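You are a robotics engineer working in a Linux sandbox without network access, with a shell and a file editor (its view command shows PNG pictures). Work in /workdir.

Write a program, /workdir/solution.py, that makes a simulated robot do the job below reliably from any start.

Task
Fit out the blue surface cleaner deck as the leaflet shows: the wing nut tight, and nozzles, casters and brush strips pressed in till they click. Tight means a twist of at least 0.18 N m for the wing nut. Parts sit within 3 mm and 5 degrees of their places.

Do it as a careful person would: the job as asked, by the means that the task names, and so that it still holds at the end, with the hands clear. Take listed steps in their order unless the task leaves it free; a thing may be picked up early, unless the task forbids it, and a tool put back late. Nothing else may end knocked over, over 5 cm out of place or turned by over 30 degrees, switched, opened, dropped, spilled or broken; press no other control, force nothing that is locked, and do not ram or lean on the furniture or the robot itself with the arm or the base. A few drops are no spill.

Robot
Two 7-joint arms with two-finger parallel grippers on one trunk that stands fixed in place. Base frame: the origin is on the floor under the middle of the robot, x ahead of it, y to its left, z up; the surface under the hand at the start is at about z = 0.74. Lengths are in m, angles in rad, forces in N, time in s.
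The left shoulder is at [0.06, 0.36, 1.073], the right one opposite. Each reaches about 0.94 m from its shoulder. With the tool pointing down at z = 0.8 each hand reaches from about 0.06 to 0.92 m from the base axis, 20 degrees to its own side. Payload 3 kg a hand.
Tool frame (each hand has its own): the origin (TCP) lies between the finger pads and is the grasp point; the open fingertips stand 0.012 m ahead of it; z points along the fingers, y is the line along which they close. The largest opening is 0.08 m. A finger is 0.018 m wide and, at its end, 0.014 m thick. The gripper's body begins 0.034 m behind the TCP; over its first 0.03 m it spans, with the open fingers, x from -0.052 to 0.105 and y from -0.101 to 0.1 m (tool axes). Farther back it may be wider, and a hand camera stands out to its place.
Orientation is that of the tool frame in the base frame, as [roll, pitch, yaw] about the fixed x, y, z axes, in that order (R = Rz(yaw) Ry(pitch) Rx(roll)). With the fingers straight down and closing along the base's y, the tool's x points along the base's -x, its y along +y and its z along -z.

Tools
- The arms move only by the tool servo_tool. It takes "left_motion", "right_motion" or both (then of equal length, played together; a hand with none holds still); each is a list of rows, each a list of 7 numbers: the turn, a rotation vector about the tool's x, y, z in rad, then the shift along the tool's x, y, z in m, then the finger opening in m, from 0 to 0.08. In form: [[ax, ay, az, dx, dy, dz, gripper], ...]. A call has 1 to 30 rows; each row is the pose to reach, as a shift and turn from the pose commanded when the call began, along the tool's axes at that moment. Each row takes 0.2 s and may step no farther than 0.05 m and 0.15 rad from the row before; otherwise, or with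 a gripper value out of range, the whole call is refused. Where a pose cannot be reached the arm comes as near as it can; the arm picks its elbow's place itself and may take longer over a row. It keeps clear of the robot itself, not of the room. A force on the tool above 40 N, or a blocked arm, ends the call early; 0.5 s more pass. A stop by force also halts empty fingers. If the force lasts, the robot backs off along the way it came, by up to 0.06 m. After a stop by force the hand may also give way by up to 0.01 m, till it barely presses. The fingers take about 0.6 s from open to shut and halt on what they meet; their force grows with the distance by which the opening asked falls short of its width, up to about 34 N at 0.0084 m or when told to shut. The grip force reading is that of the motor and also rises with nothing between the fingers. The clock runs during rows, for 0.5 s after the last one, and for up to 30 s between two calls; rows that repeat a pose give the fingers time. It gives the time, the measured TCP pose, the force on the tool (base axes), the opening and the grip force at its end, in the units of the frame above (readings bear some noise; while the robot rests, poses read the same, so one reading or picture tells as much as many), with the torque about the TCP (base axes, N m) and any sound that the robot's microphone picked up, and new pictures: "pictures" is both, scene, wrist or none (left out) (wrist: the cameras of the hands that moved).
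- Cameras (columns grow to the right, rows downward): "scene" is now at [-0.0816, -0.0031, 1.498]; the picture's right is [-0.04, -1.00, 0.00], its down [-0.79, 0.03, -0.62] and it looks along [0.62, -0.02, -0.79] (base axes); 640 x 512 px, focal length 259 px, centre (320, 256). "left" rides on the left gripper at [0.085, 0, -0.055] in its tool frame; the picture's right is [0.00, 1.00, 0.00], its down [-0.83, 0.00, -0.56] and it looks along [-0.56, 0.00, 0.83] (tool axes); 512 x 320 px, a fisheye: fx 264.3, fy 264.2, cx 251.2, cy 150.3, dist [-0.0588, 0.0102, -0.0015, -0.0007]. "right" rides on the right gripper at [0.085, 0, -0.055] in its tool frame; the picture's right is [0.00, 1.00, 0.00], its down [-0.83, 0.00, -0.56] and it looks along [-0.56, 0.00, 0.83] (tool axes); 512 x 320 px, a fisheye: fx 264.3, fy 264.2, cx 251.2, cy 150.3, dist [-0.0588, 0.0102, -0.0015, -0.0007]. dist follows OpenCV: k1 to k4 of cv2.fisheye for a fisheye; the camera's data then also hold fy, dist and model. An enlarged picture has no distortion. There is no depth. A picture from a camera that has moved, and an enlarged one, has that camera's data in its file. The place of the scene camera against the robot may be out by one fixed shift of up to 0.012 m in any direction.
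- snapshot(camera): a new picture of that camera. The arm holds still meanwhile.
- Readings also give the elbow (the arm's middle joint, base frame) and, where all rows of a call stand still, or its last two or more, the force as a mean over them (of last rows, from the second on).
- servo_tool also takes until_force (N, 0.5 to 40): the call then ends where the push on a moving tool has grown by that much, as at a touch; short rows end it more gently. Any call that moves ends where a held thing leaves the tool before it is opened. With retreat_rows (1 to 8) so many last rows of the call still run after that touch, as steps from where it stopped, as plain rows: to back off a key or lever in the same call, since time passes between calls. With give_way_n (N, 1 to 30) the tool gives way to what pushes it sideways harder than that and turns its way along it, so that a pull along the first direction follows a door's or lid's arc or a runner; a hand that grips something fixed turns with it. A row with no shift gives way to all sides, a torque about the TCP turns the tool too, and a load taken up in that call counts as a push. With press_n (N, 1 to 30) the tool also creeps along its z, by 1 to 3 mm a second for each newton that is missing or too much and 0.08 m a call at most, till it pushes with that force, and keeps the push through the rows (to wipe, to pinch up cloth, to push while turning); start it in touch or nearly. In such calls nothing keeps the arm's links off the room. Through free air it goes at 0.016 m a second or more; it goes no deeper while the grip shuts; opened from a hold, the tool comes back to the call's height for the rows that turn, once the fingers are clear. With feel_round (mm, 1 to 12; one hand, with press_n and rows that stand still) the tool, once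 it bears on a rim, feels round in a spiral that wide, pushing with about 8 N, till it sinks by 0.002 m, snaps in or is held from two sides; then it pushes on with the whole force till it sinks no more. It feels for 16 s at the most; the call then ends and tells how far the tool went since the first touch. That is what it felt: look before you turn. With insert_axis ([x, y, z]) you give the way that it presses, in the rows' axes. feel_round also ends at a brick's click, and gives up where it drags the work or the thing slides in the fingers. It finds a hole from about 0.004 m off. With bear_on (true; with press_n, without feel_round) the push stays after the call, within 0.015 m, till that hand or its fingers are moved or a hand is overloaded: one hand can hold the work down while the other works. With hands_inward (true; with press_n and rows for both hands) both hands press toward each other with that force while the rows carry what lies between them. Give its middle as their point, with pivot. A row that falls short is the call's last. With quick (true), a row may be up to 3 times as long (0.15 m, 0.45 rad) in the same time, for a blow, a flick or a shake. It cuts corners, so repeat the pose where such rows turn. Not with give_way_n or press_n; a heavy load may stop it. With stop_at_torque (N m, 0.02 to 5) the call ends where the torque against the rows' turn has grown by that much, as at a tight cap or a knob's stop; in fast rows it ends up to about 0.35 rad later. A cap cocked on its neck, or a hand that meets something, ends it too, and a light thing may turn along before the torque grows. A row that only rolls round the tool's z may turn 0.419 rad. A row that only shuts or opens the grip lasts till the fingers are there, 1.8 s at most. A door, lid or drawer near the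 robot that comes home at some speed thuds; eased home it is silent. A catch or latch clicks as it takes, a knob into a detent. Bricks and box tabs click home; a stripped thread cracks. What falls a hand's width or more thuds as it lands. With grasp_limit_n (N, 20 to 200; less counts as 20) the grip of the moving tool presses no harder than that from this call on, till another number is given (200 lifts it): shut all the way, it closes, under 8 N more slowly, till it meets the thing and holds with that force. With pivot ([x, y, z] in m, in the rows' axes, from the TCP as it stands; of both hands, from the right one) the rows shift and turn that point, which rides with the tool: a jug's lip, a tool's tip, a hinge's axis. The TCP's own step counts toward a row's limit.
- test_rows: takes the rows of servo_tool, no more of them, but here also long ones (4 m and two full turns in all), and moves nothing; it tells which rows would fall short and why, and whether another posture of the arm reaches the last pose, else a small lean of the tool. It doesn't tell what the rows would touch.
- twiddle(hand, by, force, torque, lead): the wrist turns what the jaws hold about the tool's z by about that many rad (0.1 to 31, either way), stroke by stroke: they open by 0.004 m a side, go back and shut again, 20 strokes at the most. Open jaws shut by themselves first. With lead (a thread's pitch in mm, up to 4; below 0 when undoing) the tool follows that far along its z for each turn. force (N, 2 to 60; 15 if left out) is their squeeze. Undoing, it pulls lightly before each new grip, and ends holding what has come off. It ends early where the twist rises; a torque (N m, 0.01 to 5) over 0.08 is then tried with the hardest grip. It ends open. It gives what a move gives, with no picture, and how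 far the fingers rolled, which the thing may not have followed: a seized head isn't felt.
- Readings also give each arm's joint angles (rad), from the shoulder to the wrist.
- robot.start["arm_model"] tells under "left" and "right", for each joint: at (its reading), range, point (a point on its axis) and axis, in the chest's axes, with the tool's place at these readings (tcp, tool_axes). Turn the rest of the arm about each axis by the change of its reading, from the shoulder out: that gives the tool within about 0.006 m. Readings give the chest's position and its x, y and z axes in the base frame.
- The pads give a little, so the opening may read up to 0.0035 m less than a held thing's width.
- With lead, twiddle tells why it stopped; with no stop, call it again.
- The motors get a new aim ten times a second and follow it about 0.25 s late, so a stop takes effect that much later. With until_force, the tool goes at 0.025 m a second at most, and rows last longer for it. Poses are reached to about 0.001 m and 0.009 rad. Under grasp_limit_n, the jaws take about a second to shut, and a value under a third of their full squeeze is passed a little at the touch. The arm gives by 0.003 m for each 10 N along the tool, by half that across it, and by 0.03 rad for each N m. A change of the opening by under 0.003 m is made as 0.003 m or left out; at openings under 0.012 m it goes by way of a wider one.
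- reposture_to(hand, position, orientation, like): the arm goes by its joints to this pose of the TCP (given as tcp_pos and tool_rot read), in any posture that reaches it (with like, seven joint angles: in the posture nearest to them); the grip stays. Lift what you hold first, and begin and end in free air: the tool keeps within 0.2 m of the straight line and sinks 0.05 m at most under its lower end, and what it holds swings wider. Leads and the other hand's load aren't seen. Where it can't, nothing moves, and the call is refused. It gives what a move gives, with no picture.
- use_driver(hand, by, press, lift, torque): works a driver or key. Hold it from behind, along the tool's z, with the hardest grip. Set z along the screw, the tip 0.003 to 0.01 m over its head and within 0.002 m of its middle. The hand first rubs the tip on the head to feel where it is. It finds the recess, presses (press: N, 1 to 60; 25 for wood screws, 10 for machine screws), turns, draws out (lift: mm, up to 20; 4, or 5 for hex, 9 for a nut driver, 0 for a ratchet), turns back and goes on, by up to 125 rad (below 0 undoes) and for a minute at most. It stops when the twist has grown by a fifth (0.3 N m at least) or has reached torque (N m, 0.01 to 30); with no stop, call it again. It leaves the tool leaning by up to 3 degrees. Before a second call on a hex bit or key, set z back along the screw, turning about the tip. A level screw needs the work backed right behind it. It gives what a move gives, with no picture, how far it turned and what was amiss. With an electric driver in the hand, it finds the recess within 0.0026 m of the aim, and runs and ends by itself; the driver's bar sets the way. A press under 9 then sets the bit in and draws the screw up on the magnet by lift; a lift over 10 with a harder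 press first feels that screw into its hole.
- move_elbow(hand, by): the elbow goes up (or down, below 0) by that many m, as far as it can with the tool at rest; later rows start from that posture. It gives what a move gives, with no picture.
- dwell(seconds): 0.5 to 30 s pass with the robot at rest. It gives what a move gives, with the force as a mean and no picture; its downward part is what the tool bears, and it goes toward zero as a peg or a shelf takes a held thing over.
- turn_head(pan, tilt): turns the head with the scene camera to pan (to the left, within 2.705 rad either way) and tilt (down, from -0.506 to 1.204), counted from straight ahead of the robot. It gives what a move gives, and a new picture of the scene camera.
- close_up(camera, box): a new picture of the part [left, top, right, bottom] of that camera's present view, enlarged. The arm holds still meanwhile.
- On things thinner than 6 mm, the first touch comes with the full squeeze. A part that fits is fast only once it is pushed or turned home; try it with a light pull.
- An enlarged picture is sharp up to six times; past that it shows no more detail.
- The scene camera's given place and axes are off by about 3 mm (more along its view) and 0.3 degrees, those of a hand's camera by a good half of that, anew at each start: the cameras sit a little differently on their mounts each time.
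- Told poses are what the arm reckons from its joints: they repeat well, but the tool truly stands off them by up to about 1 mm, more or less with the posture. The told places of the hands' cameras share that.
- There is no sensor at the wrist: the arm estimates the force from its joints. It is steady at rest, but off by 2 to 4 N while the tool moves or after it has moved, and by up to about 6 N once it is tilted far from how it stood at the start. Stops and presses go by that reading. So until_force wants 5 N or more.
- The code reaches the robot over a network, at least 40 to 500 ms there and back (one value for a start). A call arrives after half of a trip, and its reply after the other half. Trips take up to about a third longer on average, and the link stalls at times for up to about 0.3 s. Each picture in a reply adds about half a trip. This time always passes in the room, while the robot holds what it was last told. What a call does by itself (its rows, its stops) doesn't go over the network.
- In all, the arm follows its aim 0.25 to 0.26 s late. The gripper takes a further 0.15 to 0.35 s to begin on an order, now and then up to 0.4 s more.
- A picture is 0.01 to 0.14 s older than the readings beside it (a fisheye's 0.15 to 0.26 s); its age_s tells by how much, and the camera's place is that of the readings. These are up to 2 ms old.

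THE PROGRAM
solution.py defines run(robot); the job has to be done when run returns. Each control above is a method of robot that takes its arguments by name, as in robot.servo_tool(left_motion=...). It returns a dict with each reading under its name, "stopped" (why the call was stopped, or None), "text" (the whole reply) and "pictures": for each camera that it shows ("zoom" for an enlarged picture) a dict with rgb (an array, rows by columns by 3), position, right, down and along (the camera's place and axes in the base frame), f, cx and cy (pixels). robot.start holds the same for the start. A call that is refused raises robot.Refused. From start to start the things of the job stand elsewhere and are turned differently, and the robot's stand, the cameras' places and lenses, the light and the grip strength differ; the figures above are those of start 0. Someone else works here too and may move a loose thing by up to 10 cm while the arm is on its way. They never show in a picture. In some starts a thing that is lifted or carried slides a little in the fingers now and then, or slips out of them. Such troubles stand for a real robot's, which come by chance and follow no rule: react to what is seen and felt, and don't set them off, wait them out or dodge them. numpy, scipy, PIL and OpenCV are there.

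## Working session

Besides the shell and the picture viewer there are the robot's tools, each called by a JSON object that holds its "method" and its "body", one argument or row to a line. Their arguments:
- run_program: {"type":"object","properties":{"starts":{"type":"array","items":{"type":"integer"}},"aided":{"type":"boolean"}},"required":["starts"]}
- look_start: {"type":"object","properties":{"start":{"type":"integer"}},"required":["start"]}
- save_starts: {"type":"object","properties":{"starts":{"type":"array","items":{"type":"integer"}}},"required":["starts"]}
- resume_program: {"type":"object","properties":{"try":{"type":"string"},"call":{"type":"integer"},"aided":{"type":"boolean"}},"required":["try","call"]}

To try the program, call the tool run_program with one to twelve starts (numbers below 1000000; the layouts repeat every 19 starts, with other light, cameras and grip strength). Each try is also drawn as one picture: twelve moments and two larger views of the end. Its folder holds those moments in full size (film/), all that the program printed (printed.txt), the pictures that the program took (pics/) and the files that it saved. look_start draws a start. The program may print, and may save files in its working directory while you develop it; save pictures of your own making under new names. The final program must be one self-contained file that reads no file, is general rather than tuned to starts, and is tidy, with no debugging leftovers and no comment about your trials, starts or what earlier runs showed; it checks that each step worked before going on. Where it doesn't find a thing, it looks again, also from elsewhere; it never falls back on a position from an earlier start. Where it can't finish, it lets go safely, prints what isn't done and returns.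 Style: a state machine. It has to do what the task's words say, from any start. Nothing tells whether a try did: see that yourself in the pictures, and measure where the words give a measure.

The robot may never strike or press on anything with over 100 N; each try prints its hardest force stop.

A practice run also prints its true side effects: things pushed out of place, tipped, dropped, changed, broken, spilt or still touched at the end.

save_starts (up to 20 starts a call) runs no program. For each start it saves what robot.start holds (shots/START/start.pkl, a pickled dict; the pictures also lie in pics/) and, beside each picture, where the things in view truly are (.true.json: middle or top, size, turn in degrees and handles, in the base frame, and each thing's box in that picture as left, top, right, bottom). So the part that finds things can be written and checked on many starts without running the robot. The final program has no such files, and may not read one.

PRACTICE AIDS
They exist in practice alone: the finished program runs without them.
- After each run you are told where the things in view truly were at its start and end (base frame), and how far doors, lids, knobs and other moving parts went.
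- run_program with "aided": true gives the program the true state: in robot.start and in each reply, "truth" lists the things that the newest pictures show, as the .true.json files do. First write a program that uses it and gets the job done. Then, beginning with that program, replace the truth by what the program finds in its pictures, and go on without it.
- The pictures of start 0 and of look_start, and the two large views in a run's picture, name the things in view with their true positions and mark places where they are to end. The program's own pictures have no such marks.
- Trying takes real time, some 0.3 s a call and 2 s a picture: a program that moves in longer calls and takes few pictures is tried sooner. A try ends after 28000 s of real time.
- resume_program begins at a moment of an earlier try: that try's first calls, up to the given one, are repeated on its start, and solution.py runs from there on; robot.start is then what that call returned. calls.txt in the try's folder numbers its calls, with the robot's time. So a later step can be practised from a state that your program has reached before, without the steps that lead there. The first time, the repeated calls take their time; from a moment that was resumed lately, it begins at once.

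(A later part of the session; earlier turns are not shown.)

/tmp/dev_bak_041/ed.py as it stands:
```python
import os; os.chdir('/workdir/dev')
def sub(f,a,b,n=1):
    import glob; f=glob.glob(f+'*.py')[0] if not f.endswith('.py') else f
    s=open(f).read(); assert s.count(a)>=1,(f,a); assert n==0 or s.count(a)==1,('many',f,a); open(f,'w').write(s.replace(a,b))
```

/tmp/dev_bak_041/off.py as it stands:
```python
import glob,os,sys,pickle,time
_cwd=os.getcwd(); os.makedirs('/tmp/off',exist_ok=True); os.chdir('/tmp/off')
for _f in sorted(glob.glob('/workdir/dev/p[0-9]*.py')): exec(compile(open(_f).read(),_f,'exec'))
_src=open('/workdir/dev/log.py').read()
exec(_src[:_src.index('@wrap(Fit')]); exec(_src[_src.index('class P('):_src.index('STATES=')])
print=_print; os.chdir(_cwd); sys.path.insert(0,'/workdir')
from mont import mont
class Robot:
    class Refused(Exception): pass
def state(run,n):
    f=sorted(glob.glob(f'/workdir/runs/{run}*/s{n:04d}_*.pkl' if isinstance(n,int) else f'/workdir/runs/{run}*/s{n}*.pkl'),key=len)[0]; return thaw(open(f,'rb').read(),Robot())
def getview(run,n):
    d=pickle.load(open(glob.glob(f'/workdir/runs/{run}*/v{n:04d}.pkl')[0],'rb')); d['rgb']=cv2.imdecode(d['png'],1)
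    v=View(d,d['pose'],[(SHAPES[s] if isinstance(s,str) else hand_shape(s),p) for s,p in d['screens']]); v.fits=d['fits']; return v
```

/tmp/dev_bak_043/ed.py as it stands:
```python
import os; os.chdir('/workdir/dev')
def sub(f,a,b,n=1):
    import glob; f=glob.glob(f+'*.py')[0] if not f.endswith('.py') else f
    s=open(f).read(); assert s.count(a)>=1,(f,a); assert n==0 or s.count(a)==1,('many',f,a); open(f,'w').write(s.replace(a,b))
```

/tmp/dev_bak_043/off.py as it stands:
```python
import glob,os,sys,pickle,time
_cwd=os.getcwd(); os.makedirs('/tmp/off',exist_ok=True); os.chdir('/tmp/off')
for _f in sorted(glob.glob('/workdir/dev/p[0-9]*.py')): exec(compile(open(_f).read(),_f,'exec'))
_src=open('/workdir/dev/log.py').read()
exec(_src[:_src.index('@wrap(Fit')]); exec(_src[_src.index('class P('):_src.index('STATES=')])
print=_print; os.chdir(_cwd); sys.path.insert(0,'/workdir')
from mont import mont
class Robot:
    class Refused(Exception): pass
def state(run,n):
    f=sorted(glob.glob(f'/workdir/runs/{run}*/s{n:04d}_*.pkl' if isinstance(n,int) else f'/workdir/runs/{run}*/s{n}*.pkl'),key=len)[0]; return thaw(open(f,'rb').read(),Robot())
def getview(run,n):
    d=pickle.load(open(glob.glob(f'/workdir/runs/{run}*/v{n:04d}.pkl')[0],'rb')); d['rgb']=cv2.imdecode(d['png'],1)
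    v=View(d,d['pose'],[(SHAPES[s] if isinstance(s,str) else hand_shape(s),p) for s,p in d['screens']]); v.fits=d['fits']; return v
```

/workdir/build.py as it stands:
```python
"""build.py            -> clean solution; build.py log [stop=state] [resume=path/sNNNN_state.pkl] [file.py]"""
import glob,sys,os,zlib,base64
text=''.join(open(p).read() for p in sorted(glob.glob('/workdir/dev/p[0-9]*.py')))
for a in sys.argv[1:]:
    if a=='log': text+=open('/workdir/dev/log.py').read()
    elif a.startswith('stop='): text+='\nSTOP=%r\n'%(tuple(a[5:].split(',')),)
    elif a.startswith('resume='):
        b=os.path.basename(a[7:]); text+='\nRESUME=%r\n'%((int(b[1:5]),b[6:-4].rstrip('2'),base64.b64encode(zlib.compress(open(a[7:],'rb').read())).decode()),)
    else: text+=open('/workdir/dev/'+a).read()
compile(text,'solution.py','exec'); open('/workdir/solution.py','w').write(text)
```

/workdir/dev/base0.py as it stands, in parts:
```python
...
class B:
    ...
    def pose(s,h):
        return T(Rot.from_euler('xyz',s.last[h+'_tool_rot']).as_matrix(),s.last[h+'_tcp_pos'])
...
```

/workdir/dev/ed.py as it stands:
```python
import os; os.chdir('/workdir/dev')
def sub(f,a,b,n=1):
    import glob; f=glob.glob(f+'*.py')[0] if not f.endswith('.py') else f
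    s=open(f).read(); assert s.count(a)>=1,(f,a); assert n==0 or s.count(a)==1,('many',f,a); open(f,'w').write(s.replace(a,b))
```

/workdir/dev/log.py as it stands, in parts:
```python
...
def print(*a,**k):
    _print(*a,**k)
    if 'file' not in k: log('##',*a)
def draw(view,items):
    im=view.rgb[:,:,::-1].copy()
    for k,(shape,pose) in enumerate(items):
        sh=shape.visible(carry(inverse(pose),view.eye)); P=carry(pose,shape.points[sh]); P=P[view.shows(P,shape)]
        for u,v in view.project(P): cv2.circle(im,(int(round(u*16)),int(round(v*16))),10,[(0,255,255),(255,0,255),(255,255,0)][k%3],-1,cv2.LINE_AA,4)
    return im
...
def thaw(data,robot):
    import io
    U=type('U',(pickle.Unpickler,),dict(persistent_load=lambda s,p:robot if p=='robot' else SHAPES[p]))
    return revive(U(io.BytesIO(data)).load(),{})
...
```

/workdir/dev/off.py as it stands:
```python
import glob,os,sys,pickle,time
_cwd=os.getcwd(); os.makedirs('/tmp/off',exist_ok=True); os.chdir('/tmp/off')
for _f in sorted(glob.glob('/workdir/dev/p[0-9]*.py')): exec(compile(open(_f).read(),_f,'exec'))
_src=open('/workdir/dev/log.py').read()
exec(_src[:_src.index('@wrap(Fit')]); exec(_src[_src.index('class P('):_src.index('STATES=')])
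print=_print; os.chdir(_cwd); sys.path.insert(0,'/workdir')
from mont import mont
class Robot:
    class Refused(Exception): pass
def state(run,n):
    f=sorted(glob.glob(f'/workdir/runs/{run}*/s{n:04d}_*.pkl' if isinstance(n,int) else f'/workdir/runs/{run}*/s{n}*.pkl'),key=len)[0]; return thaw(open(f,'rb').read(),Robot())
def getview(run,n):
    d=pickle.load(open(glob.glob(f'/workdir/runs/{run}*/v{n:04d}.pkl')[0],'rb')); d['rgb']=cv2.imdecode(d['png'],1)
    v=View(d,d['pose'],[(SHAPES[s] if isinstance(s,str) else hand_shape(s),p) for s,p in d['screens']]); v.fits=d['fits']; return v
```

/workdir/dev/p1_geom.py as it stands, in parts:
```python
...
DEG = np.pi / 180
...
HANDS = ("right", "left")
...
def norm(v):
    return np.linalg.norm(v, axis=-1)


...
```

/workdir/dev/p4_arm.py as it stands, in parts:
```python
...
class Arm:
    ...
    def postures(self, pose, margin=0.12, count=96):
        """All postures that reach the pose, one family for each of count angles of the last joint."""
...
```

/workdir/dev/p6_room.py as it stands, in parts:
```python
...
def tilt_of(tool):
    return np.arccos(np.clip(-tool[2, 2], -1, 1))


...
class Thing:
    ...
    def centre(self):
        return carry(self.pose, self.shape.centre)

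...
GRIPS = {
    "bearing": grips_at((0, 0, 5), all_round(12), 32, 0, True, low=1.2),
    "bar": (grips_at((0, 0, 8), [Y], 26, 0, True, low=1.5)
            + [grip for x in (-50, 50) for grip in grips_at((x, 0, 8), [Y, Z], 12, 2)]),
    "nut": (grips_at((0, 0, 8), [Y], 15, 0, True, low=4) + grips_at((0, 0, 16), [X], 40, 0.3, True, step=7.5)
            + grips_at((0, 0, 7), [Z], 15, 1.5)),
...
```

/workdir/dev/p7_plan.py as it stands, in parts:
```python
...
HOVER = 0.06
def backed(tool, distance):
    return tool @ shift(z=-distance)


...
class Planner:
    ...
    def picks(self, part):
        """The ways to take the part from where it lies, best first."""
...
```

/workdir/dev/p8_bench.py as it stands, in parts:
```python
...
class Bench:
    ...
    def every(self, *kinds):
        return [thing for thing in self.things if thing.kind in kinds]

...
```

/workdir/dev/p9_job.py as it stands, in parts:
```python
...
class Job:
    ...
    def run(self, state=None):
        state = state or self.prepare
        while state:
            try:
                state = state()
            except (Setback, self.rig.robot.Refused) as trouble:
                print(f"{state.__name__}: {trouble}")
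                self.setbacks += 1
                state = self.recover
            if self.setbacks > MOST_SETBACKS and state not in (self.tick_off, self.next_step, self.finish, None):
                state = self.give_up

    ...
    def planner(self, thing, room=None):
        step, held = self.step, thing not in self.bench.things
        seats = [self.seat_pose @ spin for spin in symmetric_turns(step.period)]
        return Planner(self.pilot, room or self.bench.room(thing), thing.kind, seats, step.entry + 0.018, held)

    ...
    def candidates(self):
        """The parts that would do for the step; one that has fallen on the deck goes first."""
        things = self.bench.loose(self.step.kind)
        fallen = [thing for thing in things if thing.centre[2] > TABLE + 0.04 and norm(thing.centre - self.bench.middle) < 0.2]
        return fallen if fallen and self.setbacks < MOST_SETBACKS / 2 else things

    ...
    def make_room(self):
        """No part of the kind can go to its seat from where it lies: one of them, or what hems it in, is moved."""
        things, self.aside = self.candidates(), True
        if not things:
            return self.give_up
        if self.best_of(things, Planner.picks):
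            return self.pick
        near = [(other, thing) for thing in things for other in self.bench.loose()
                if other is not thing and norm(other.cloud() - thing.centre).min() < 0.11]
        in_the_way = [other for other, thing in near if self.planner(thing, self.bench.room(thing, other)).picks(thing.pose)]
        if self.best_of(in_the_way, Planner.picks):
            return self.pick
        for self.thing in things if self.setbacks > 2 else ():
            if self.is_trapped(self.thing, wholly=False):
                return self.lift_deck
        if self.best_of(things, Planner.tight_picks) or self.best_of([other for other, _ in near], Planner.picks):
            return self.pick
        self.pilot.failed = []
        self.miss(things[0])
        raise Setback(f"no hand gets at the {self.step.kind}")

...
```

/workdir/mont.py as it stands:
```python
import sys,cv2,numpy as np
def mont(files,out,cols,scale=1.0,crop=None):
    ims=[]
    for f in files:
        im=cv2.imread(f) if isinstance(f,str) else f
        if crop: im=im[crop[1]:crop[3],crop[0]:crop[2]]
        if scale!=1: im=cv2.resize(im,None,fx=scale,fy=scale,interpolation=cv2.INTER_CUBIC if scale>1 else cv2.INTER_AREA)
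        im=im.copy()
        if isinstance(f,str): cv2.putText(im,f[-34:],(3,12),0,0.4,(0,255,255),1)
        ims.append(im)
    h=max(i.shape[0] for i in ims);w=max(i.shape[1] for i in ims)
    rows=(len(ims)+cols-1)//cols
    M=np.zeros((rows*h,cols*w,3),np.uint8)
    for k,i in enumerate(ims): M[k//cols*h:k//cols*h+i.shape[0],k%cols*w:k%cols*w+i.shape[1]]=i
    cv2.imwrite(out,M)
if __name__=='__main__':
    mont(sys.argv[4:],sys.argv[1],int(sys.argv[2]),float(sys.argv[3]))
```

```bash
cd /workdir/dev; python - <<'EOF'
from ed import *
sub('p9','for self.thing in things if self.setbacks > 2 else ():','for self.thing in things if self.setbacks > 1 + len(self.bench.assembly) else ():')
EOF
cd ..; grep -E "slipped|left the tool|thud" runs/0[23]*/log.txt runs/04[0-5]*/log.txt | grep -v deck | sed 's/  */ /g' | cut -c1-200 | head -20; for d in runs/0[234]*; do [ -f $d/log.txt ] && grep -q "all parts are fitted" $d/log.txt && echo -n "$(basename $d) "; done
```

```text
runs/029_start0/log.txt: 171 290 repos r dt 2.0 [0.6952, -0.2312, 0.9852] F [-1.0, 1.8, 0.0] Tz -0.06 w 0.0 j7 0.496 stopped (right hand): the held thing left the tool; the commanded pose is now the m
runs/029_start0/log.txt: 171 290 ## hand_over: the nut has slipped out of the right hand
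runs/031_start1/log.txt: 102 198 servo r dt 1.9 [0.3167, -0.4782, 0.8096] F [0.3, -0.8, 0.8] Tz -0.03 w 0.0 j7 0.248 stopped in row 5 (right hand): the held thing left the tool; the commanded pose is 
runs/031_start1/log.txt: 102 198 ## pick: the nut has slipped out of the right hand
runs/031_start7/log.txt: 63 146 repos r dt 3.1 [0.4649, -0.0191, 0.9797] F [-1.4, -0.8, 0.7] Tz 0.01 w 0.0 j7 -1.63 stopped (right hand): the held thing left the tool; the commanded pose is now the me
runs/031_start7/log.txt: 63 146 ## seat: the bearing has slipped out of the right hand
runs/032_start0/log.txt: 58 142 repos l dt 2.3 [0.5116, -0.0688, 0.9817] F [1.6, 1.3, -1.4] Tz 0.17 w 0.0 j7 0.618 stopped (left hand): the held thing left the tool; the commanded pose is now the meas
runs/032_start0/log.txt: 58 142 ## seat: the bearing has slipped out of the left hand
runs/032_start11/log.txt: 81 192 servo r dt 1.9 [0.6483, -0.3769, 0.8921] F [2.1, -1.6, 2.9] Tz 0.15 w 0.0 j7 0.024 stopped in row 3 (right hand): the held thing left the tool; the commanded pose is n
runs/032_start11/log.txt: 81 192 ## seat: the bar has slipped out of the right hand
runs/032_start11/log.txt: 501 1057 repos r dt 1.7 [0.5875, -0.4224, 1.0014] F [5.3, -1.5, 1.5] Tz 0.18 w 0.0 j7 -2.946 stopped (right hand): the held thing left the tool; the commanded pose is now the
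runs/032_start11/log.txt: 501 1057 ## lay_down: the caster has slipped out of the right hand
runs/039_start1/log.txt: 59 18 servo r dt 2.3 [0.5486, 0.0124, 0.9806] F [0.8, 0.3, 1.5] Tz -0.04 w 0.08 j7 -0.269 heard: thud
runs/039_start1/log.txt: 87 64 servo l dt 2.2 [0.3948, -0.0077, 0.9802] F [0.4, -0.1, -3.0] Tz -0.25 w 0.08 j7 0.367 heard: thud
runs/039_start1/log.txt: 114 111 servo r dt 2.4 [0.5574, -0.0023, 0.9797] F [-0.1, 0.0, 0.1] Tz 0.1 w 0.0798 j7 1.534 heard: thud
runs/039_start1/log.txt: 144 165 servo r dt 2.3 [0.5167, -0.0707, 0.9798] F [0.5, -0.1, 1.0] Tz 0.04 w 0.0798 j7 -1.581 heard: thud
runs/039_start1/log.txt: 175 222 servo r dt 2.3 [0.4136, -0.0035, 0.9802] F [0.0, -0.5, -0.3] Tz 0.02 w 0.08 j7 -0.824 heard: thud
runs/039_start1/log.txt: 207 275 servo r dt 1.9 [0.4201, 0.0862, 0.9788] F [0.1, 0.2, -0.4] Tz -0.06 w 0.0796 j7 -2.063 heard: thud
runs/039_start1/log.txt: 235 331 servo l dt 2.2 [0.5117, -0.148, 0.9806] F [1.1, 0.4, -1.4] Tz -0.2 w 0.08 j7 -1.698 heard: thud, thud
runs/039_start1/log.txt: 288 422 servo r dt 2.3 [0.5325, -0.0969, 0.9801] F [0.8, -0.3, 0.9] Tz 0.09 w 0.0798 j7 -3.121 heard: thud
034_start1 037_start1 043_start12 043_start17 043_start3 
```

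```bash
cd /workdir/dev; python - <<'EOF'
from ed import *
sub('p9','''            except (Setback, self.rig.robot.Refused) as trouble:
                print(f"{state.__name__}: {trouble}")''','''            except (Setback, ValueError, self.rig.robot.Refused) as trouble:
                print(f"{state.__name__}: {trouble}")''')
EOF
cd ..; python build.py log
```

```text
(no output)
```

{"method": "run_program", "body": {
  "starts": [19,21,23,24,25,26]
}}

```text
start 19: the program ran to its end; ended at 1654 s after 516 calls; force stops 0; side effects: none; picture: runs/049_start19/film.png
truly, at the start (base frame, m): ball bearing middle [0.351, -0.114, 0.744], turned 125.0 degrees; spray bar middle [0.569, -0.439, 0.749], turned 0.0 degrees; wing nut middle [0.401, -0.32, 0.747], turned -104.0 degrees; cleaner nozzle middle [0.668, -0.521, 0.75], turned 29.0 degrees; cleaner nozzle middle [0.344, -0.249, 0.75], turned 151.0 degrees; stem caster middle [0.699, -0.168, 0.753], turned 82.0 degrees; stem caster middle [0.4, -0.412, 0.753], turned -102.0 degrees; stem caster middle [0.564, -0.251, 0.753], turned -111.0 degrees; stem caster middle [0.536, -0.506, 0.753], turned -33.0 degrees; brush strip middle [0.415, 0.113, 0.758], turned -3.0 degrees; brush strip middle [0.514, 0.182, 0.758], turned -3.0 degrees; brush strip middle [0.51, 0.238, 0.758], turned 0.0 degrees; brush strip middle [0.526, 0.368, 0.758], turned -3.0 degrees; parts block middle [0.545, -0.325, 0.751], turned -90.0 degrees; cleaner deck middle [0.515, -0.07, 0.79], turned -90.0 degrees
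truly, at the end (base frame, m): ball bearing middle [0.516, -0.07, 0.796], turned -76.0 degrees; spray bar middle [0.515, -0.069, 0.81], turned 90.0 degrees; wing nut middle [0.515, -0.07, 0.827], turned 47.0 degrees; cleaner nozzle middle [0.515, -0.161, 0.82], turned 16.0 degrees; cleaner nozzle middle [0.344, -0.249, 0.75], turned 151.0 degrees; stem caster middle [0.699, -0.168, 0.753], turned 82.0 degrees; stem caster middle [0.4, -0.412, 0.753], turned -102.0 degrees; stem caster middle [0.564, -0.251, 0.753], turned -111.0 degrees; stem caster middle [0.536, -0.506, 0.753], turned -33.0 degrees; brush strip middle [0.415, 0.113, 0.758], turned -3.0 degrees; brush strip middle [0.514, 0.182, 0.758], turned -3.0 degrees; brush strip middle [0.51, 0.238, 0.758], turned 0.0 degrees; brush strip middle [0.526, 0.368, 0.758], turned -3.0 degrees; pressure knob middle [0.54, 0.63, 0.825], turned -90.0 degrees; scrap tray middle [0.51, 0.83, 0.753], turned -90.0 degrees; new piston middle [0.48, 0.465, 0.772], turned -90.0 degrees
pick: the right arm finds no clear way
bearing fitted
bar fitted
nut fitted
nozzle fitted
make_room: no hand gets at the nozzle
make_room: no hand gets at the nozzle
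make_room: no hand gets at the nozzle
make_room: no hand gets at the nozzle
make_room: no hand gets at the nozzle
make_room: no hand gets at the nozzle
make_room: no hand gets at the nozzle
make_room: no hand gets at the nozzle
make_room: no hand gets at the nozzle
make_room: no hand gets at the nozzle
make_room: no hand gets at the nozzle
make_room: no hand gets at the nozzle
make_room: no hand gets at the nozzle
make_room: no hand gets at the nozzle
make_room: no hand gets at the nozzle
not done: nozzle, caster, caster, caster, caster, strip, strip, strip, strip

start 21: the program ran to its end; ended at 1284 s after 461 calls; force stops 0; side effects: none; picture: runs/049_start21/film.png
truly, at the start (base frame, m): ball bearing middle [0.384, -0.469, 0.744], turned -155.0 degrees; spray bar middle [0.606, -0.514, 0.749], turned -3.0 degrees; wing nut middle [0.455, -0.545, 0.747], turned -137.0 degrees; cleaner nozzle middle [0.341, -0.197, 0.75], turned -36.0 degrees; cleaner nozzle middle [0.607, -0.57, 0.75], turned 116.0 degrees; stem caster middle [0.54, -0.286, 0.753], turned 82.0 degrees; stem caster middle [0.696, -0.258, 0.753], turned 163.0 degrees; stem caster middle [0.341, -0.332, 0.753], turned -123.0 degrees; stem caster middle [0.7, -0.351, 0.753], turned -60.0 degrees; brush strip middle [0.442, 0.067, 0.758], turned 8.0 degrees; brush strip middle [0.51, 0.138, 0.758], turned 0.0 degrees; brush strip middle [0.534, 0.214, 0.758], turned -1.0 degrees; brush strip middle [0.46, 0.296, 0.758], turned -165.0 degrees; parts block middle [0.545, -0.375, 0.751], turned -90.0 degrees; cleaner deck middle [0.515, -0.12, 0.79], turned -90.0 degrees; leaflet middle [0.856, -0.022, 0.873], turned -93.0 degrees
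truly, at the end (base frame, m): ball bearing middle [0.384, -0.469, 0.744], turned -155.0 degrees; spray bar middle [0.606, -0.514, 0.749], turned -3.0 degrees; cleaner nozzle middle [0.341, -0.197, 0.75], turned -36.0 degrees; cleaner nozzle middle [0.607, -0.57, 0.75], turned 116.0 degrees; stem caster middle [0.54, -0.286, 0.753], turned 82.0 degrees; stem caster middle [0.696, -0.258, 0.753], turned 163.0 degrees; stem caster middle [0.341, -0.332, 0.753], turned -123.0 degrees; stem caster middle [0.7, -0.351, 0.753], turned -60.0 degrees; brush strip middle [0.442, 0.067, 0.758], turned 8.0 degrees; brush strip middle [0.51, 0.138, 0.758], turned 0.0 degrees; brush strip middle [0.534, 0.214, 0.758], turned -1.0 degrees; brush strip middle [0.46, 0.296, 0.758], turned -165.0 degrees; pressure knob middle [0.54, 0.58, 0.825], turned -90.0 degrees; scrap tray middle [0.51, 0.78, 0.753], turned -90.0 degrees; new piston middle [0.48, 0.415, 0.772], turned -90.0 degrees
make_room: no hand gets at the bearing
make_room: no hand gets at the bearing
make_room: no hand gets at the bearing
make_room: no hand gets at the bearing
make_room: no hand gets at the bearing
make_room: no hand gets at the bearing
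make_room: no hand gets at the bearing
make_room: no hand gets at the bearing
make_room: no hand gets at the bearing
make_room: no hand gets at the bearing
make_room: no hand gets at the bearing
make_room: no hand gets at the bearing
make_room: no hand gets at the bearing
make_room: no hand gets at the bearing
not done: bearing, bar, nut, nozzle, nozzle, caster, caster, caster, caster, strip, strip, strip, strip

start 23: the program ran to its end; ended at 532 s after 227 calls; force stops 0; side effects: none; picture: runs/049_start23/film.png
truly, at the start (base frame, m): ball bearing middle [0.555, -0.495, 0.744], turned 97.0 degrees; spray bar middle [0.73, -0.445, 0.749], turned 0.0 degrees; wing nut middle [0.584, -0.398, 0.747], turned 152.0 degrees; cleaner nozzle middle [0.525, -0.337, 0.75], turned -58.0 degrees; cleaner nozzle middle [0.518, -0.152, 0.75], turned -149.0 degrees; stem caster middle [0.922, -0.308, 0.753], turned 8.0 degrees; stem caster middle [0.539, -0.271, 0.753], turned 172.0 degrees; stem caster middle [0.713, -0.514, 0.753], turned 48.0 degrees; stem caster middle [0.736, -0.414, 0.753], turned -140.0 degrees; brush strip middle [0.661, 0.117, 0.758], turned -7.0 degrees; brush strip middle [0.71, 0.188, 0.758], turned 0.0 degrees; brush strip middle [0.667, 0.263, 0.758], turned 10.0 degrees; brush strip middle [0.753, 0.378, 0.758], turned -12.0 degrees; cleaner deck middle [0.715, -0.07, 0.79], turned -90.0 degrees; parts block middle [0.74, -0.325, 0.751], turned -101.0 degrees; new piston middle [0.68, 0.465, 0.772], turned -90.0 degrees
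truly, at the end (base frame, m): ball bearing middle [0.555, -0.495, 0.744], turned 97.0 degrees; spray bar middle [0.74, -0.445, 0.749], turned 0.0 degrees; wing nut middle [0.584, -0.398, 0.747], turned 152.0 degrees; cleaner nozzle middle [0.525, -0.337, 0.75], turned -58.0 degrees; cleaner nozzle middle [0.518, -0.152, 0.75], turned -149.0 degrees; stem caster middle [0.922, -0.308, 0.753], turned 8.0 degrees; stem caster middle [0.539, -0.271, 0.753], turned 172.0 degrees; stem caster middle [0.713, -0.514, 0.753], turned 48.0 degrees; stem caster middle [0.738, -0.414, 0.753], turned -129.0 degrees; brush strip middle [0.661, 0.117, 0.758], turned -7.0 degrees; brush strip middle [0.71, 0.188, 0.758], turned 0.0 degrees; brush strip middle [0.667, 0.263, 0.758], turned 10.0 degrees; brush strip middle [0.753, 0.378, 0.758], turned -12.0 degrees; ceramic plunger middle [0.285, -0.99, 0.76], turned -180.0 degrees; ceramic plunger middle [0.343, -0.99, 0.76], turned -180.0 degrees
pick: the bar is not where it was
lay_down: the right arm finds no clear way
lay_down: there is no room to lay the bar down
lay_down: there is no room to lay the bar down
lay_down: there is no room to lay the bar down
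lay_down: there is no room to lay the bar down
lay_down: there is no room to lay the bar down
lay_down: there is no room to lay the bar down
lay_down: there is no room to lay the bar down
lay_down: there is no room to lay the bar down
lay_down: there is no room to lay the bar down
lay_down: there is no room to lay the bar down
lay_down: there is no room to lay the bar down
lay_down: there is no room to lay the bar down
lay_down: there is no room to lay the bar down
there is no room to lay the bar down
not done: bearing, bar, nut, nozzle, nozzle, caster, caster, caster, caster, strip, strip, strip, strip

start 24: the program ran to its end; ended at 1310 s after 465 calls; force stops 0; side effects: none; picture: runs/049_start24/film.png
truly, at the start (base frame, m): ball bearing middle [0.407, -0.548, 0.744], turned -68.0 degrees; spray bar middle [0.53, -0.495, 0.749], turned 0.0 degrees; wing nut middle [0.333, -0.282, 0.747], turned -13.0 degrees; cleaner nozzle middle [0.58, -0.456, 0.75], turned -47.0 degrees; cleaner nozzle middle [0.683, -0.524, 0.75], turned 132.0 degrees; stem caster middle [0.73, -0.363, 0.753], turned 75.0 degrees; stem caster middle [0.488, -0.559, 0.753], turned -25.0 degrees; stem caster middle [0.7, -0.442, 0.753], turned 104.0 degrees; stem caster middle [0.491, -0.293, 0.753], turned 91.0 degrees; brush strip middle [0.539, 0.058, 0.758], turned 1.0 degrees; brush strip middle [0.498, 0.125, 0.758], turned 2.0 degrees; brush strip middle [0.51, 0.188, 0.758], turned 0.0 degrees; brush strip middle [0.588, 0.28, 0.758], turned 178.0 degrees; leaflet middle [0.796, -0.069, 0.873], turned -88.0 degrees; parts block middle [0.545, -0.375, 0.751], turned -90.0 degrees; cleaner deck middle [0.515, -0.12, 0.79], turned -90.0 degrees
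truly, at the end (base frame, m): ball bearing middle [0.407, -0.548, 0.744], turned -68.0 degrees; spray bar middle [0.372, -0.359, 0.749], turned -119.0 degrees; wing nut middle [0.333, -0.282, 0.747], turned -13.0 degrees; cleaner nozzle middle [0.58, -0.456, 0.75], turned -47.0 degrees; cleaner nozzle middle [0.683, -0.524, 0.75], turned 132.0 degrees; stem caster middle [0.73, -0.363, 0.753], turned 75.0 degrees; stem caster middle [0.643, 0.21, 0.753], turned 64.0 degrees; stem caster middle [0.7, -0.442, 0.753], turned 104.0 degrees; stem caster middle [0.491, -0.293, 0.753], turned 91.0 degrees; brush strip middle [0.539, 0.058, 0.758], turned 1.0 degrees; brush strip middle [0.498, 0.125, 0.758], turned 2.0 degrees; brush strip middle [0.51, 0.188, 0.758], turned 0.0 degrees; brush strip middle [0.588, 0.28, 0.758], turned 178.0 degrees; pressure knob middle [0.54, 0.58, 0.825], turned -90.0 degrees; scrap tray middle [0.51, 0.78, 0.753], turned -90.0 degrees; new piston middle [0.48, 0.415, 0.772], turned -90.0 degrees
make_room: no hand gets at the bearing
make_room: no hand gets at the bearing
make_room: no hand gets at the bearing
make_room: no hand gets at the bearing
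make_room: no hand gets at the bearing
make_room: no hand gets at the bearing
make_room: no hand gets at the bearing
not done: bearing, bar, nut, nozzle, nozzle, caster, caster, caster, caster, strip, strip, strip, strip

start 25: the program ran to its end; ended at 448 s after 179 calls; force stops 0; side effects: none; picture: runs/049_start25/film.png
truly, at the start (base frame, m): ball bearing middle [0.477, -0.12, 0.744], turned -83.0 degrees; spray bar middle [0.623, -0.471, 0.749], turned 62.0 degrees; wing nut middle [0.516, -0.215, 0.747], turned 177.0 degrees; cleaner nozzle middle [0.851, -0.247, 0.75], turned 119.0 degrees; cleaner nozzle middle [0.519, -0.364, 0.75], turned -137.0 degrees; stem caster middle [0.547, -0.307, 0.753], turned -81.0 degrees; stem caster middle [0.522, -0.434, 0.753], turned -11.0 degrees; stem caster middle [0.662, -0.354, 0.753], turned 85.0 degrees; stem caster middle [0.69, -0.197, 0.753], turned -123.0 degrees; brush strip middle [0.714, 0.161, 0.758], turned 2.0 degrees; brush strip middle [0.677, 0.232, 0.758], turned 3.0 degrees; brush strip middle [0.636, 0.31, 0.758], turned -1.0 degrees; brush strip middle [0.702, 0.407, 0.758], turned -168.0 degrees; cleaner deck middle [0.665, -0.02, 0.79], turned -90.0 degrees; parts block middle [0.695, -0.275, 0.751], turned -90.0 degrees
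truly, at the end (base frame, m): ball bearing middle [0.666, -0.02, 0.796], turned -78.0 degrees; spray bar middle [0.624, -0.471, 0.749], turned 61.0 degrees; wing nut middle [0.516, -0.215, 0.747], turned 177.0 degrees; cleaner nozzle middle [0.851, -0.247, 0.75], turned 119.0 degrees; cleaner nozzle middle [0.519, -0.364, 0.75], turned -137.0 degrees; stem caster middle [0.547, -0.307, 0.753], turned -81.0 degrees; stem caster middle [0.522, -0.434, 0.753], turned -11.0 degrees; stem caster middle [0.662, -0.354, 0.753], turned 85.0 degrees; stem caster middle [0.588, -0.4, 0.753], turned 176.0 degrees; brush strip middle [0.714, 0.161, 0.758], turned 2.0 degrees; brush strip middle [0.677, 0.232, 0.758], turned 3.0 degrees; brush strip middle [0.636, 0.31, 0.758], turned -1.0 degrees; brush strip middle [0.702, 0.407, 0.758], turned -168.0 degrees; ceramic plunger middle [0.293, -0.94, 0.76], turned -180.0 degrees; ceramic plunger middle [0.351, -0.94, 0.76], turned -180.0 degrees; ceramic plunger middle [0.235, -0.94, 0.76], turned -180.0 degrees
bearing fitted
lay_down: there is no room to lay the bar down
lay_down: there is no room to lay the bar down
lay_down: there is no room to lay the bar down
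lay_down: there is no room to lay the bar down
lay_down: there is no room to lay the bar down
lay_down: there is no room to lay the bar down
lay_down: there is no room to lay the bar down
lay_down: there is no room to lay the bar down
lay_down: there is no room to lay the bar down
lay_down: there is no room to lay the bar down
lay_down: there is no room to lay the bar down
lay_down: there is no room to lay the bar down
lay_down: there is no room to lay the bar down
lay_down: there is no room to lay the bar down
lay_down: there is no room to lay the bar down
there is no room to lay the bar down
not done: bar, nut, nozzle, nozzle, caster, caster, caster, caster, strip, strip, strip, strip

start 26: the program ran to its end; ended at 1439 s after 668 calls; force stops 0; side effects: none; picture: runs/049_start26/film.png
truly, at the start (base frame, m): ball bearing middle [0.581, -0.378, 0.744], turned -90.0 degrees; spray bar middle [0.402, -0.455, 0.749], turned -157.0 degrees; wing nut middle [0.304, -0.188, 0.747], turned 30.0 degrees; cleaner nozzle middle [0.635, -0.291, 0.75], turned 117.0 degrees; cleaner nozzle middle [0.299, -0.252, 0.75], turned -172.0 degrees; stem caster middle [0.337, -0.323, 0.753], turned -86.0 degrees; stem caster middle [0.391, -0.204, 0.753], turned -63.0 degrees; stem caster middle [0.651, -0.084, 0.753], turned 89.0 degrees; stem caster middle [0.653, -0.223, 0.753], turned -66.0 degrees; brush strip middle [0.368, 0.175, 0.758], turned -12.0 degrees; brush strip middle [0.47, 0.438, 0.758], turned -11.0 degrees; brush strip middle [0.355, 0.26, 0.758], turned -2.0 degrees; brush strip middle [0.435, 0.351, 0.758], turned -7.0 degrees; leaflet middle [0.817, 0.025, 0.873], turned -87.0 degrees; parts block middle [0.495, -0.275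, 0.751], turned -90.0 degrees; cleaner deck middle [0.465, -0.02, 0.79], turned -90.0 degrees
truly, at the end (base frame, m): ball bearing middle [0.465, -0.02, 0.796], turned -135.0 degrees; spray bar middle [0.465, -0.02, 0.81], turned -90.0 degrees; wing nut middle [0.465, -0.02, 0.827], turned 26.0 degrees; cleaner nozzle middle [0.464, 0.072, 0.82], turned 152.0 degrees; cleaner nozzle middle [0.465, -0.112, 0.82], turned -150.0 degrees; stem caster middle [0.582, 0.093, 0.82], turned -90.0 degrees; stem caster middle [0.347, -0.142, 0.82], turned -90.0 degrees; stem caster middle [0.347, 0.093, 0.82], turned -91.0 degrees; stem caster middle [0.582, -0.142, 0.82], turned -90.0 degrees; brush strip middle [0.354, -0.02, 0.827], turned 91.0 degrees; brush strip middle [0.575, -0.02, 0.827], turned -90.0 degrees; brush strip middle [0.465, -0.13, 0.827], turned 180.0 degrees; brush strip middle [0.465, 0.091, 0.827], turned -1.0 degrees; pressure knob middle [0.49, 0.68, 0.825], turned -90.0 degrees; new piston middle [0.43, 0.515, 0.772], turned -90.0 degrees; piston collar middle [0.43, 0.515, 0.747], turned -90.0 degrees
bearing fitted
bar fitted
pick: the nut lies otherwise than it seemed
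pick: the nut lies otherwise than it seemed
pick: the nut lies otherwise than it seemed
nut fitted
nozzle fitted
nozzle fitted
caster fitted
caster fitted
caster fitted
caster fitted
strip fitted
strip fitted
strip fitted
pick: the left arm finds no clear way
strip fitted
all parts are fitted
```

```bash
cd /workdir; cat > /tmp/t.py <<'EOF'
exec(open('/workdir/dev/off.py').read())
for run in ('049_start19','049_start21','049_start24'):
    fs=sorted(glob.glob(f'/workdir/runs/{run}/s*make_room.pkl')); f=fs[-2]
    j=thaw(open(f,'rb').read(),Robot()); t=j.candidates()[0]; arm=j.rig.arms['right']
    print(run,os.path.basename(f),t.kind,t.centre,'shoulder',arm.shoulder,'failed',len(j.pilot.failed))
    print([ (x.kind,x.centre.round(2).tolist()) for x in j.bench.things if norm(x.centre-t.centre)<.2])
    pl=j.planner(t); print('picks',len(pl.picks(t.pose)))
    for h in HANDS:
      a=j.rig.arms[h]; n=0;m=0;r=0
      for g in GRIPS[t.kind]:
        T=t.pose@g.pose
        if tilt_of(T)>53*DEG: continue
        n+=1; m+=len(a.postures(T,.14))>0 ; r+=len(a.postures(backed(T,HOVER),.14))>0 and len(a.postures(T,.14))>0
      print(h,n,m,r)
print(arm.range)
EOF
python /tmp/t.py
```

```text
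049_start19 s0494_make_room.pkl nozzle [ 0.344 -0.249  0.75 ] shoulder [ 0.06  -0.36   1.073] failed 0
[('clutter', [0.28, -0.23, 0.78]), ('caster', [0.4, -0.41, 0.75]), ('clutter', [0.32, -0.35, 0.78]), ('nozzle', [0.34, -0.25, 0.75])]
picks 0
right 90 82 76
left 90 76 69
049_start21 s0439_make_room.pkl bearing [ 0.385 -0.469  0.744] shoulder [ 0.06  -0.36   1.073] failed 0
[('block', [0.55, -0.37, 0.75]), ('caster', [0.34, -0.33, 0.75]), ('clutter', [0.31, -0.58, 0.78]), ('clutter', [0.31, -0.4, 0.78]), ('clutter', [0.38, -0.47, 0.78]), ('bearing', [0.38, -0.47, 0.74])]
picks 0
right 168 162 162
left 168 0 0
049_start24 s0447_make_room.pkl bearing [ 0.408 -0.548  0.745] shoulder [ 0.06  -0.36   1.073] failed 0
[('nozzle', [0.58, -0.46, 0.75]), ('clutter', [0.41, -0.55, 0.78]), ('bar', [0.37, -0.36, 0.75]), ('bearing', [0.41, -0.55, 0.74])]
picks 0
right 168 164 164
left 168 0 0
[[-2.862  2.862]
 [-1.728  1.728]
 [-2.862  2.862]
 [ 0.105  3.037]
 [-2.862  2.862]
 [-0.576  3.124]
 [-3.648  2.077]]
```

```bash
cd /workdir; cat > /tmp/t.py <<'EOF'
exec(open('/workdir/dev/off.py').read())
ims=[]
for run in ('049_start19','049_start21','049_start24'):
    last=0
    for f in sorted(glob.glob(f'/workdir/runs/{run}/s*.pkl')):
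        j=thaw(open(f,'rb').read(),Robot()); C=j.bench.every('clutter')
        if len(C)>last:
            n=int(os.path.basename(f)[1:5]); print(run,os.path.basename(f),[c.centre[:2].round(2).tolist() for c in C[last:]])
            vs=[k for k in sorted(int(g[-8:-4]) for g in glob.glob(f'/workdir/runs/{run}/v*.pkl')) if k<=n][::-1]
            for k in vs:
                v=getview(run,k)
                if v.f<400 or v.size[0]/v.f>1.1: break
            if len(ims)<9: ims.append(cv2.resize(draw(v,[(c.shape,c.pose) for c in C[last:]]),(512,400)))
            last=len(C)
mont(ims,'/workdir/v/a.png',3,.9)
EOF
python /tmp/t.py; sed -n 53,92p dev/p3_fit.py
```

```text
049_start19 s0028_survey.pkl [[0.28, -0.23]]
049_start19 s0034_survey.pkl [[0.31, -0.51], [0.32, -0.35]]
049_start19 s0037_survey.pkl [[0.6, -0.53], [0.42, -0.5]]
049_start19 s0049_choose.pkl [[0.48, 0.46]]
049_start21 s0033_survey.pkl [[0.31, -0.58], [0.31, -0.4], [0.38, -0.47]]
049_start21 s0048_survey.pkl [[0.48, 0.41], [0.29, 0.41]]
049_start21 s0089_survey.pkl [[0.37, 0.14]]
049_start21 s0099_choose.pkl [[0.32, 0.08]]
049_start24 s0030_survey.pkl [[0.27, -0.28]]
049_start24 s0037_survey.pkl [[0.41, -0.55]]
049_start24 s0041_survey.pkl [[0.6, -0.58]]
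049_start24 s0053_survey.pkl [[0.48, 0.41]]
049_start24 s0073_survey.pkl [[0.31, -0.18]]
049_start24 s0093_survey.pkl [[0.36, 0.12]]
049_start24 s0369_choose.pkl [[0.62, 0.38]]
    def masks(self):
        """For each colour, where the picture has it.  Colours are judged against the grey of the bench."""
        soft = cv2.GaussianBlur(self.rgb.astype(np.float32), (0, 0), 0.7) + 1
        width, height = self.size // 5
        inner = soft[height:-height, width:-width]
        plain = inner[(np.ptp(inner, axis=2) < 0.2 * inner.max(axis=2)) & (inner.max(axis=2) > 50)]
        grey = np.median(plain, axis=0) if len(plain) > 2000 else np.float32(110)
        hue, depth, light = cv2.split(cv2.cvtColor(soft / grey, cv2.COLOR_RGB2HSV))
        masks = {colour: ((hue - hues[0]) % 360 <= hues[1] - hues[0]) & (depth >= depths[0]) & (depth <= depths[1])
                 & (light >= lights[0]) & (light <= lights[1]) for colour, (hues, depths, lights) in COLOURS.items()}
        widest = int(min(0.055 * self.scale(self.on_level(self.size / 2, TABLE)), 250))
        masks["black"] &= light < 0.58 * cv2.morphologyEx(light, cv2.MORPH_CLOSE, np.ones((widest, widest)))
        return masks

    def outline(self, shape, pose, grow=0.0):
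        """The pixels that a thing covers."""
        mask = np.zeros(self.size[::-1], np.uint8)
        for solid in shape.solids:
            corners = carry(pose, solid.corners)
            if ((corners - self.eye) @ self.pose[:3, 2]).min() > 0.01:
                cv2.fillConvexPoly(mask, cv2.convexHull(np.round(self.project(corners)).astype(np.int32)), 1)
        return cv2.distanceTransform(1 - mask, cv2.DIST_L2, 3) <= grow * self.scale(self.on_level(self.size / 2, TABLE))

    def covered(self, shape):
        """The pixels of the things of that shape which are known already."""
        return np.any([self.outline(shape, pose, 3 * MM) for other, pose in self.known if other is shape], axis=0)

    def blobs(self, colour, z, skip=False):
        """The patches of a colour, large ones first: the middle pixel of each, and its area at about that height."""
        mask = (self.masks[colour] & ~np.asarray(skip)).astype(np.uint8)
        _, _, stats, middles = cv2.connectedComponentsWithStats(cv2.morphologyEx(mask, cv2.MORPH_CLOSE, np.ones((3, 3))))
        return [(middle, count / self.scale(self.on_level(middle, z)) ** 2)
                for middle, count in sorted(zip(middles[1:], stats[1:, 4]), key=lambda blob: -blob[1]) if count > 5]

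    def slope(self, blur):
        """The picture's slopes along its columns and rows, at about that blur."""
        level = int(np.clip(round(2 * np.log2(max(blur, 0.7))), -1, 7))
        if level not in self.slopes:
            sigma = 2 ** (level / 2)
```

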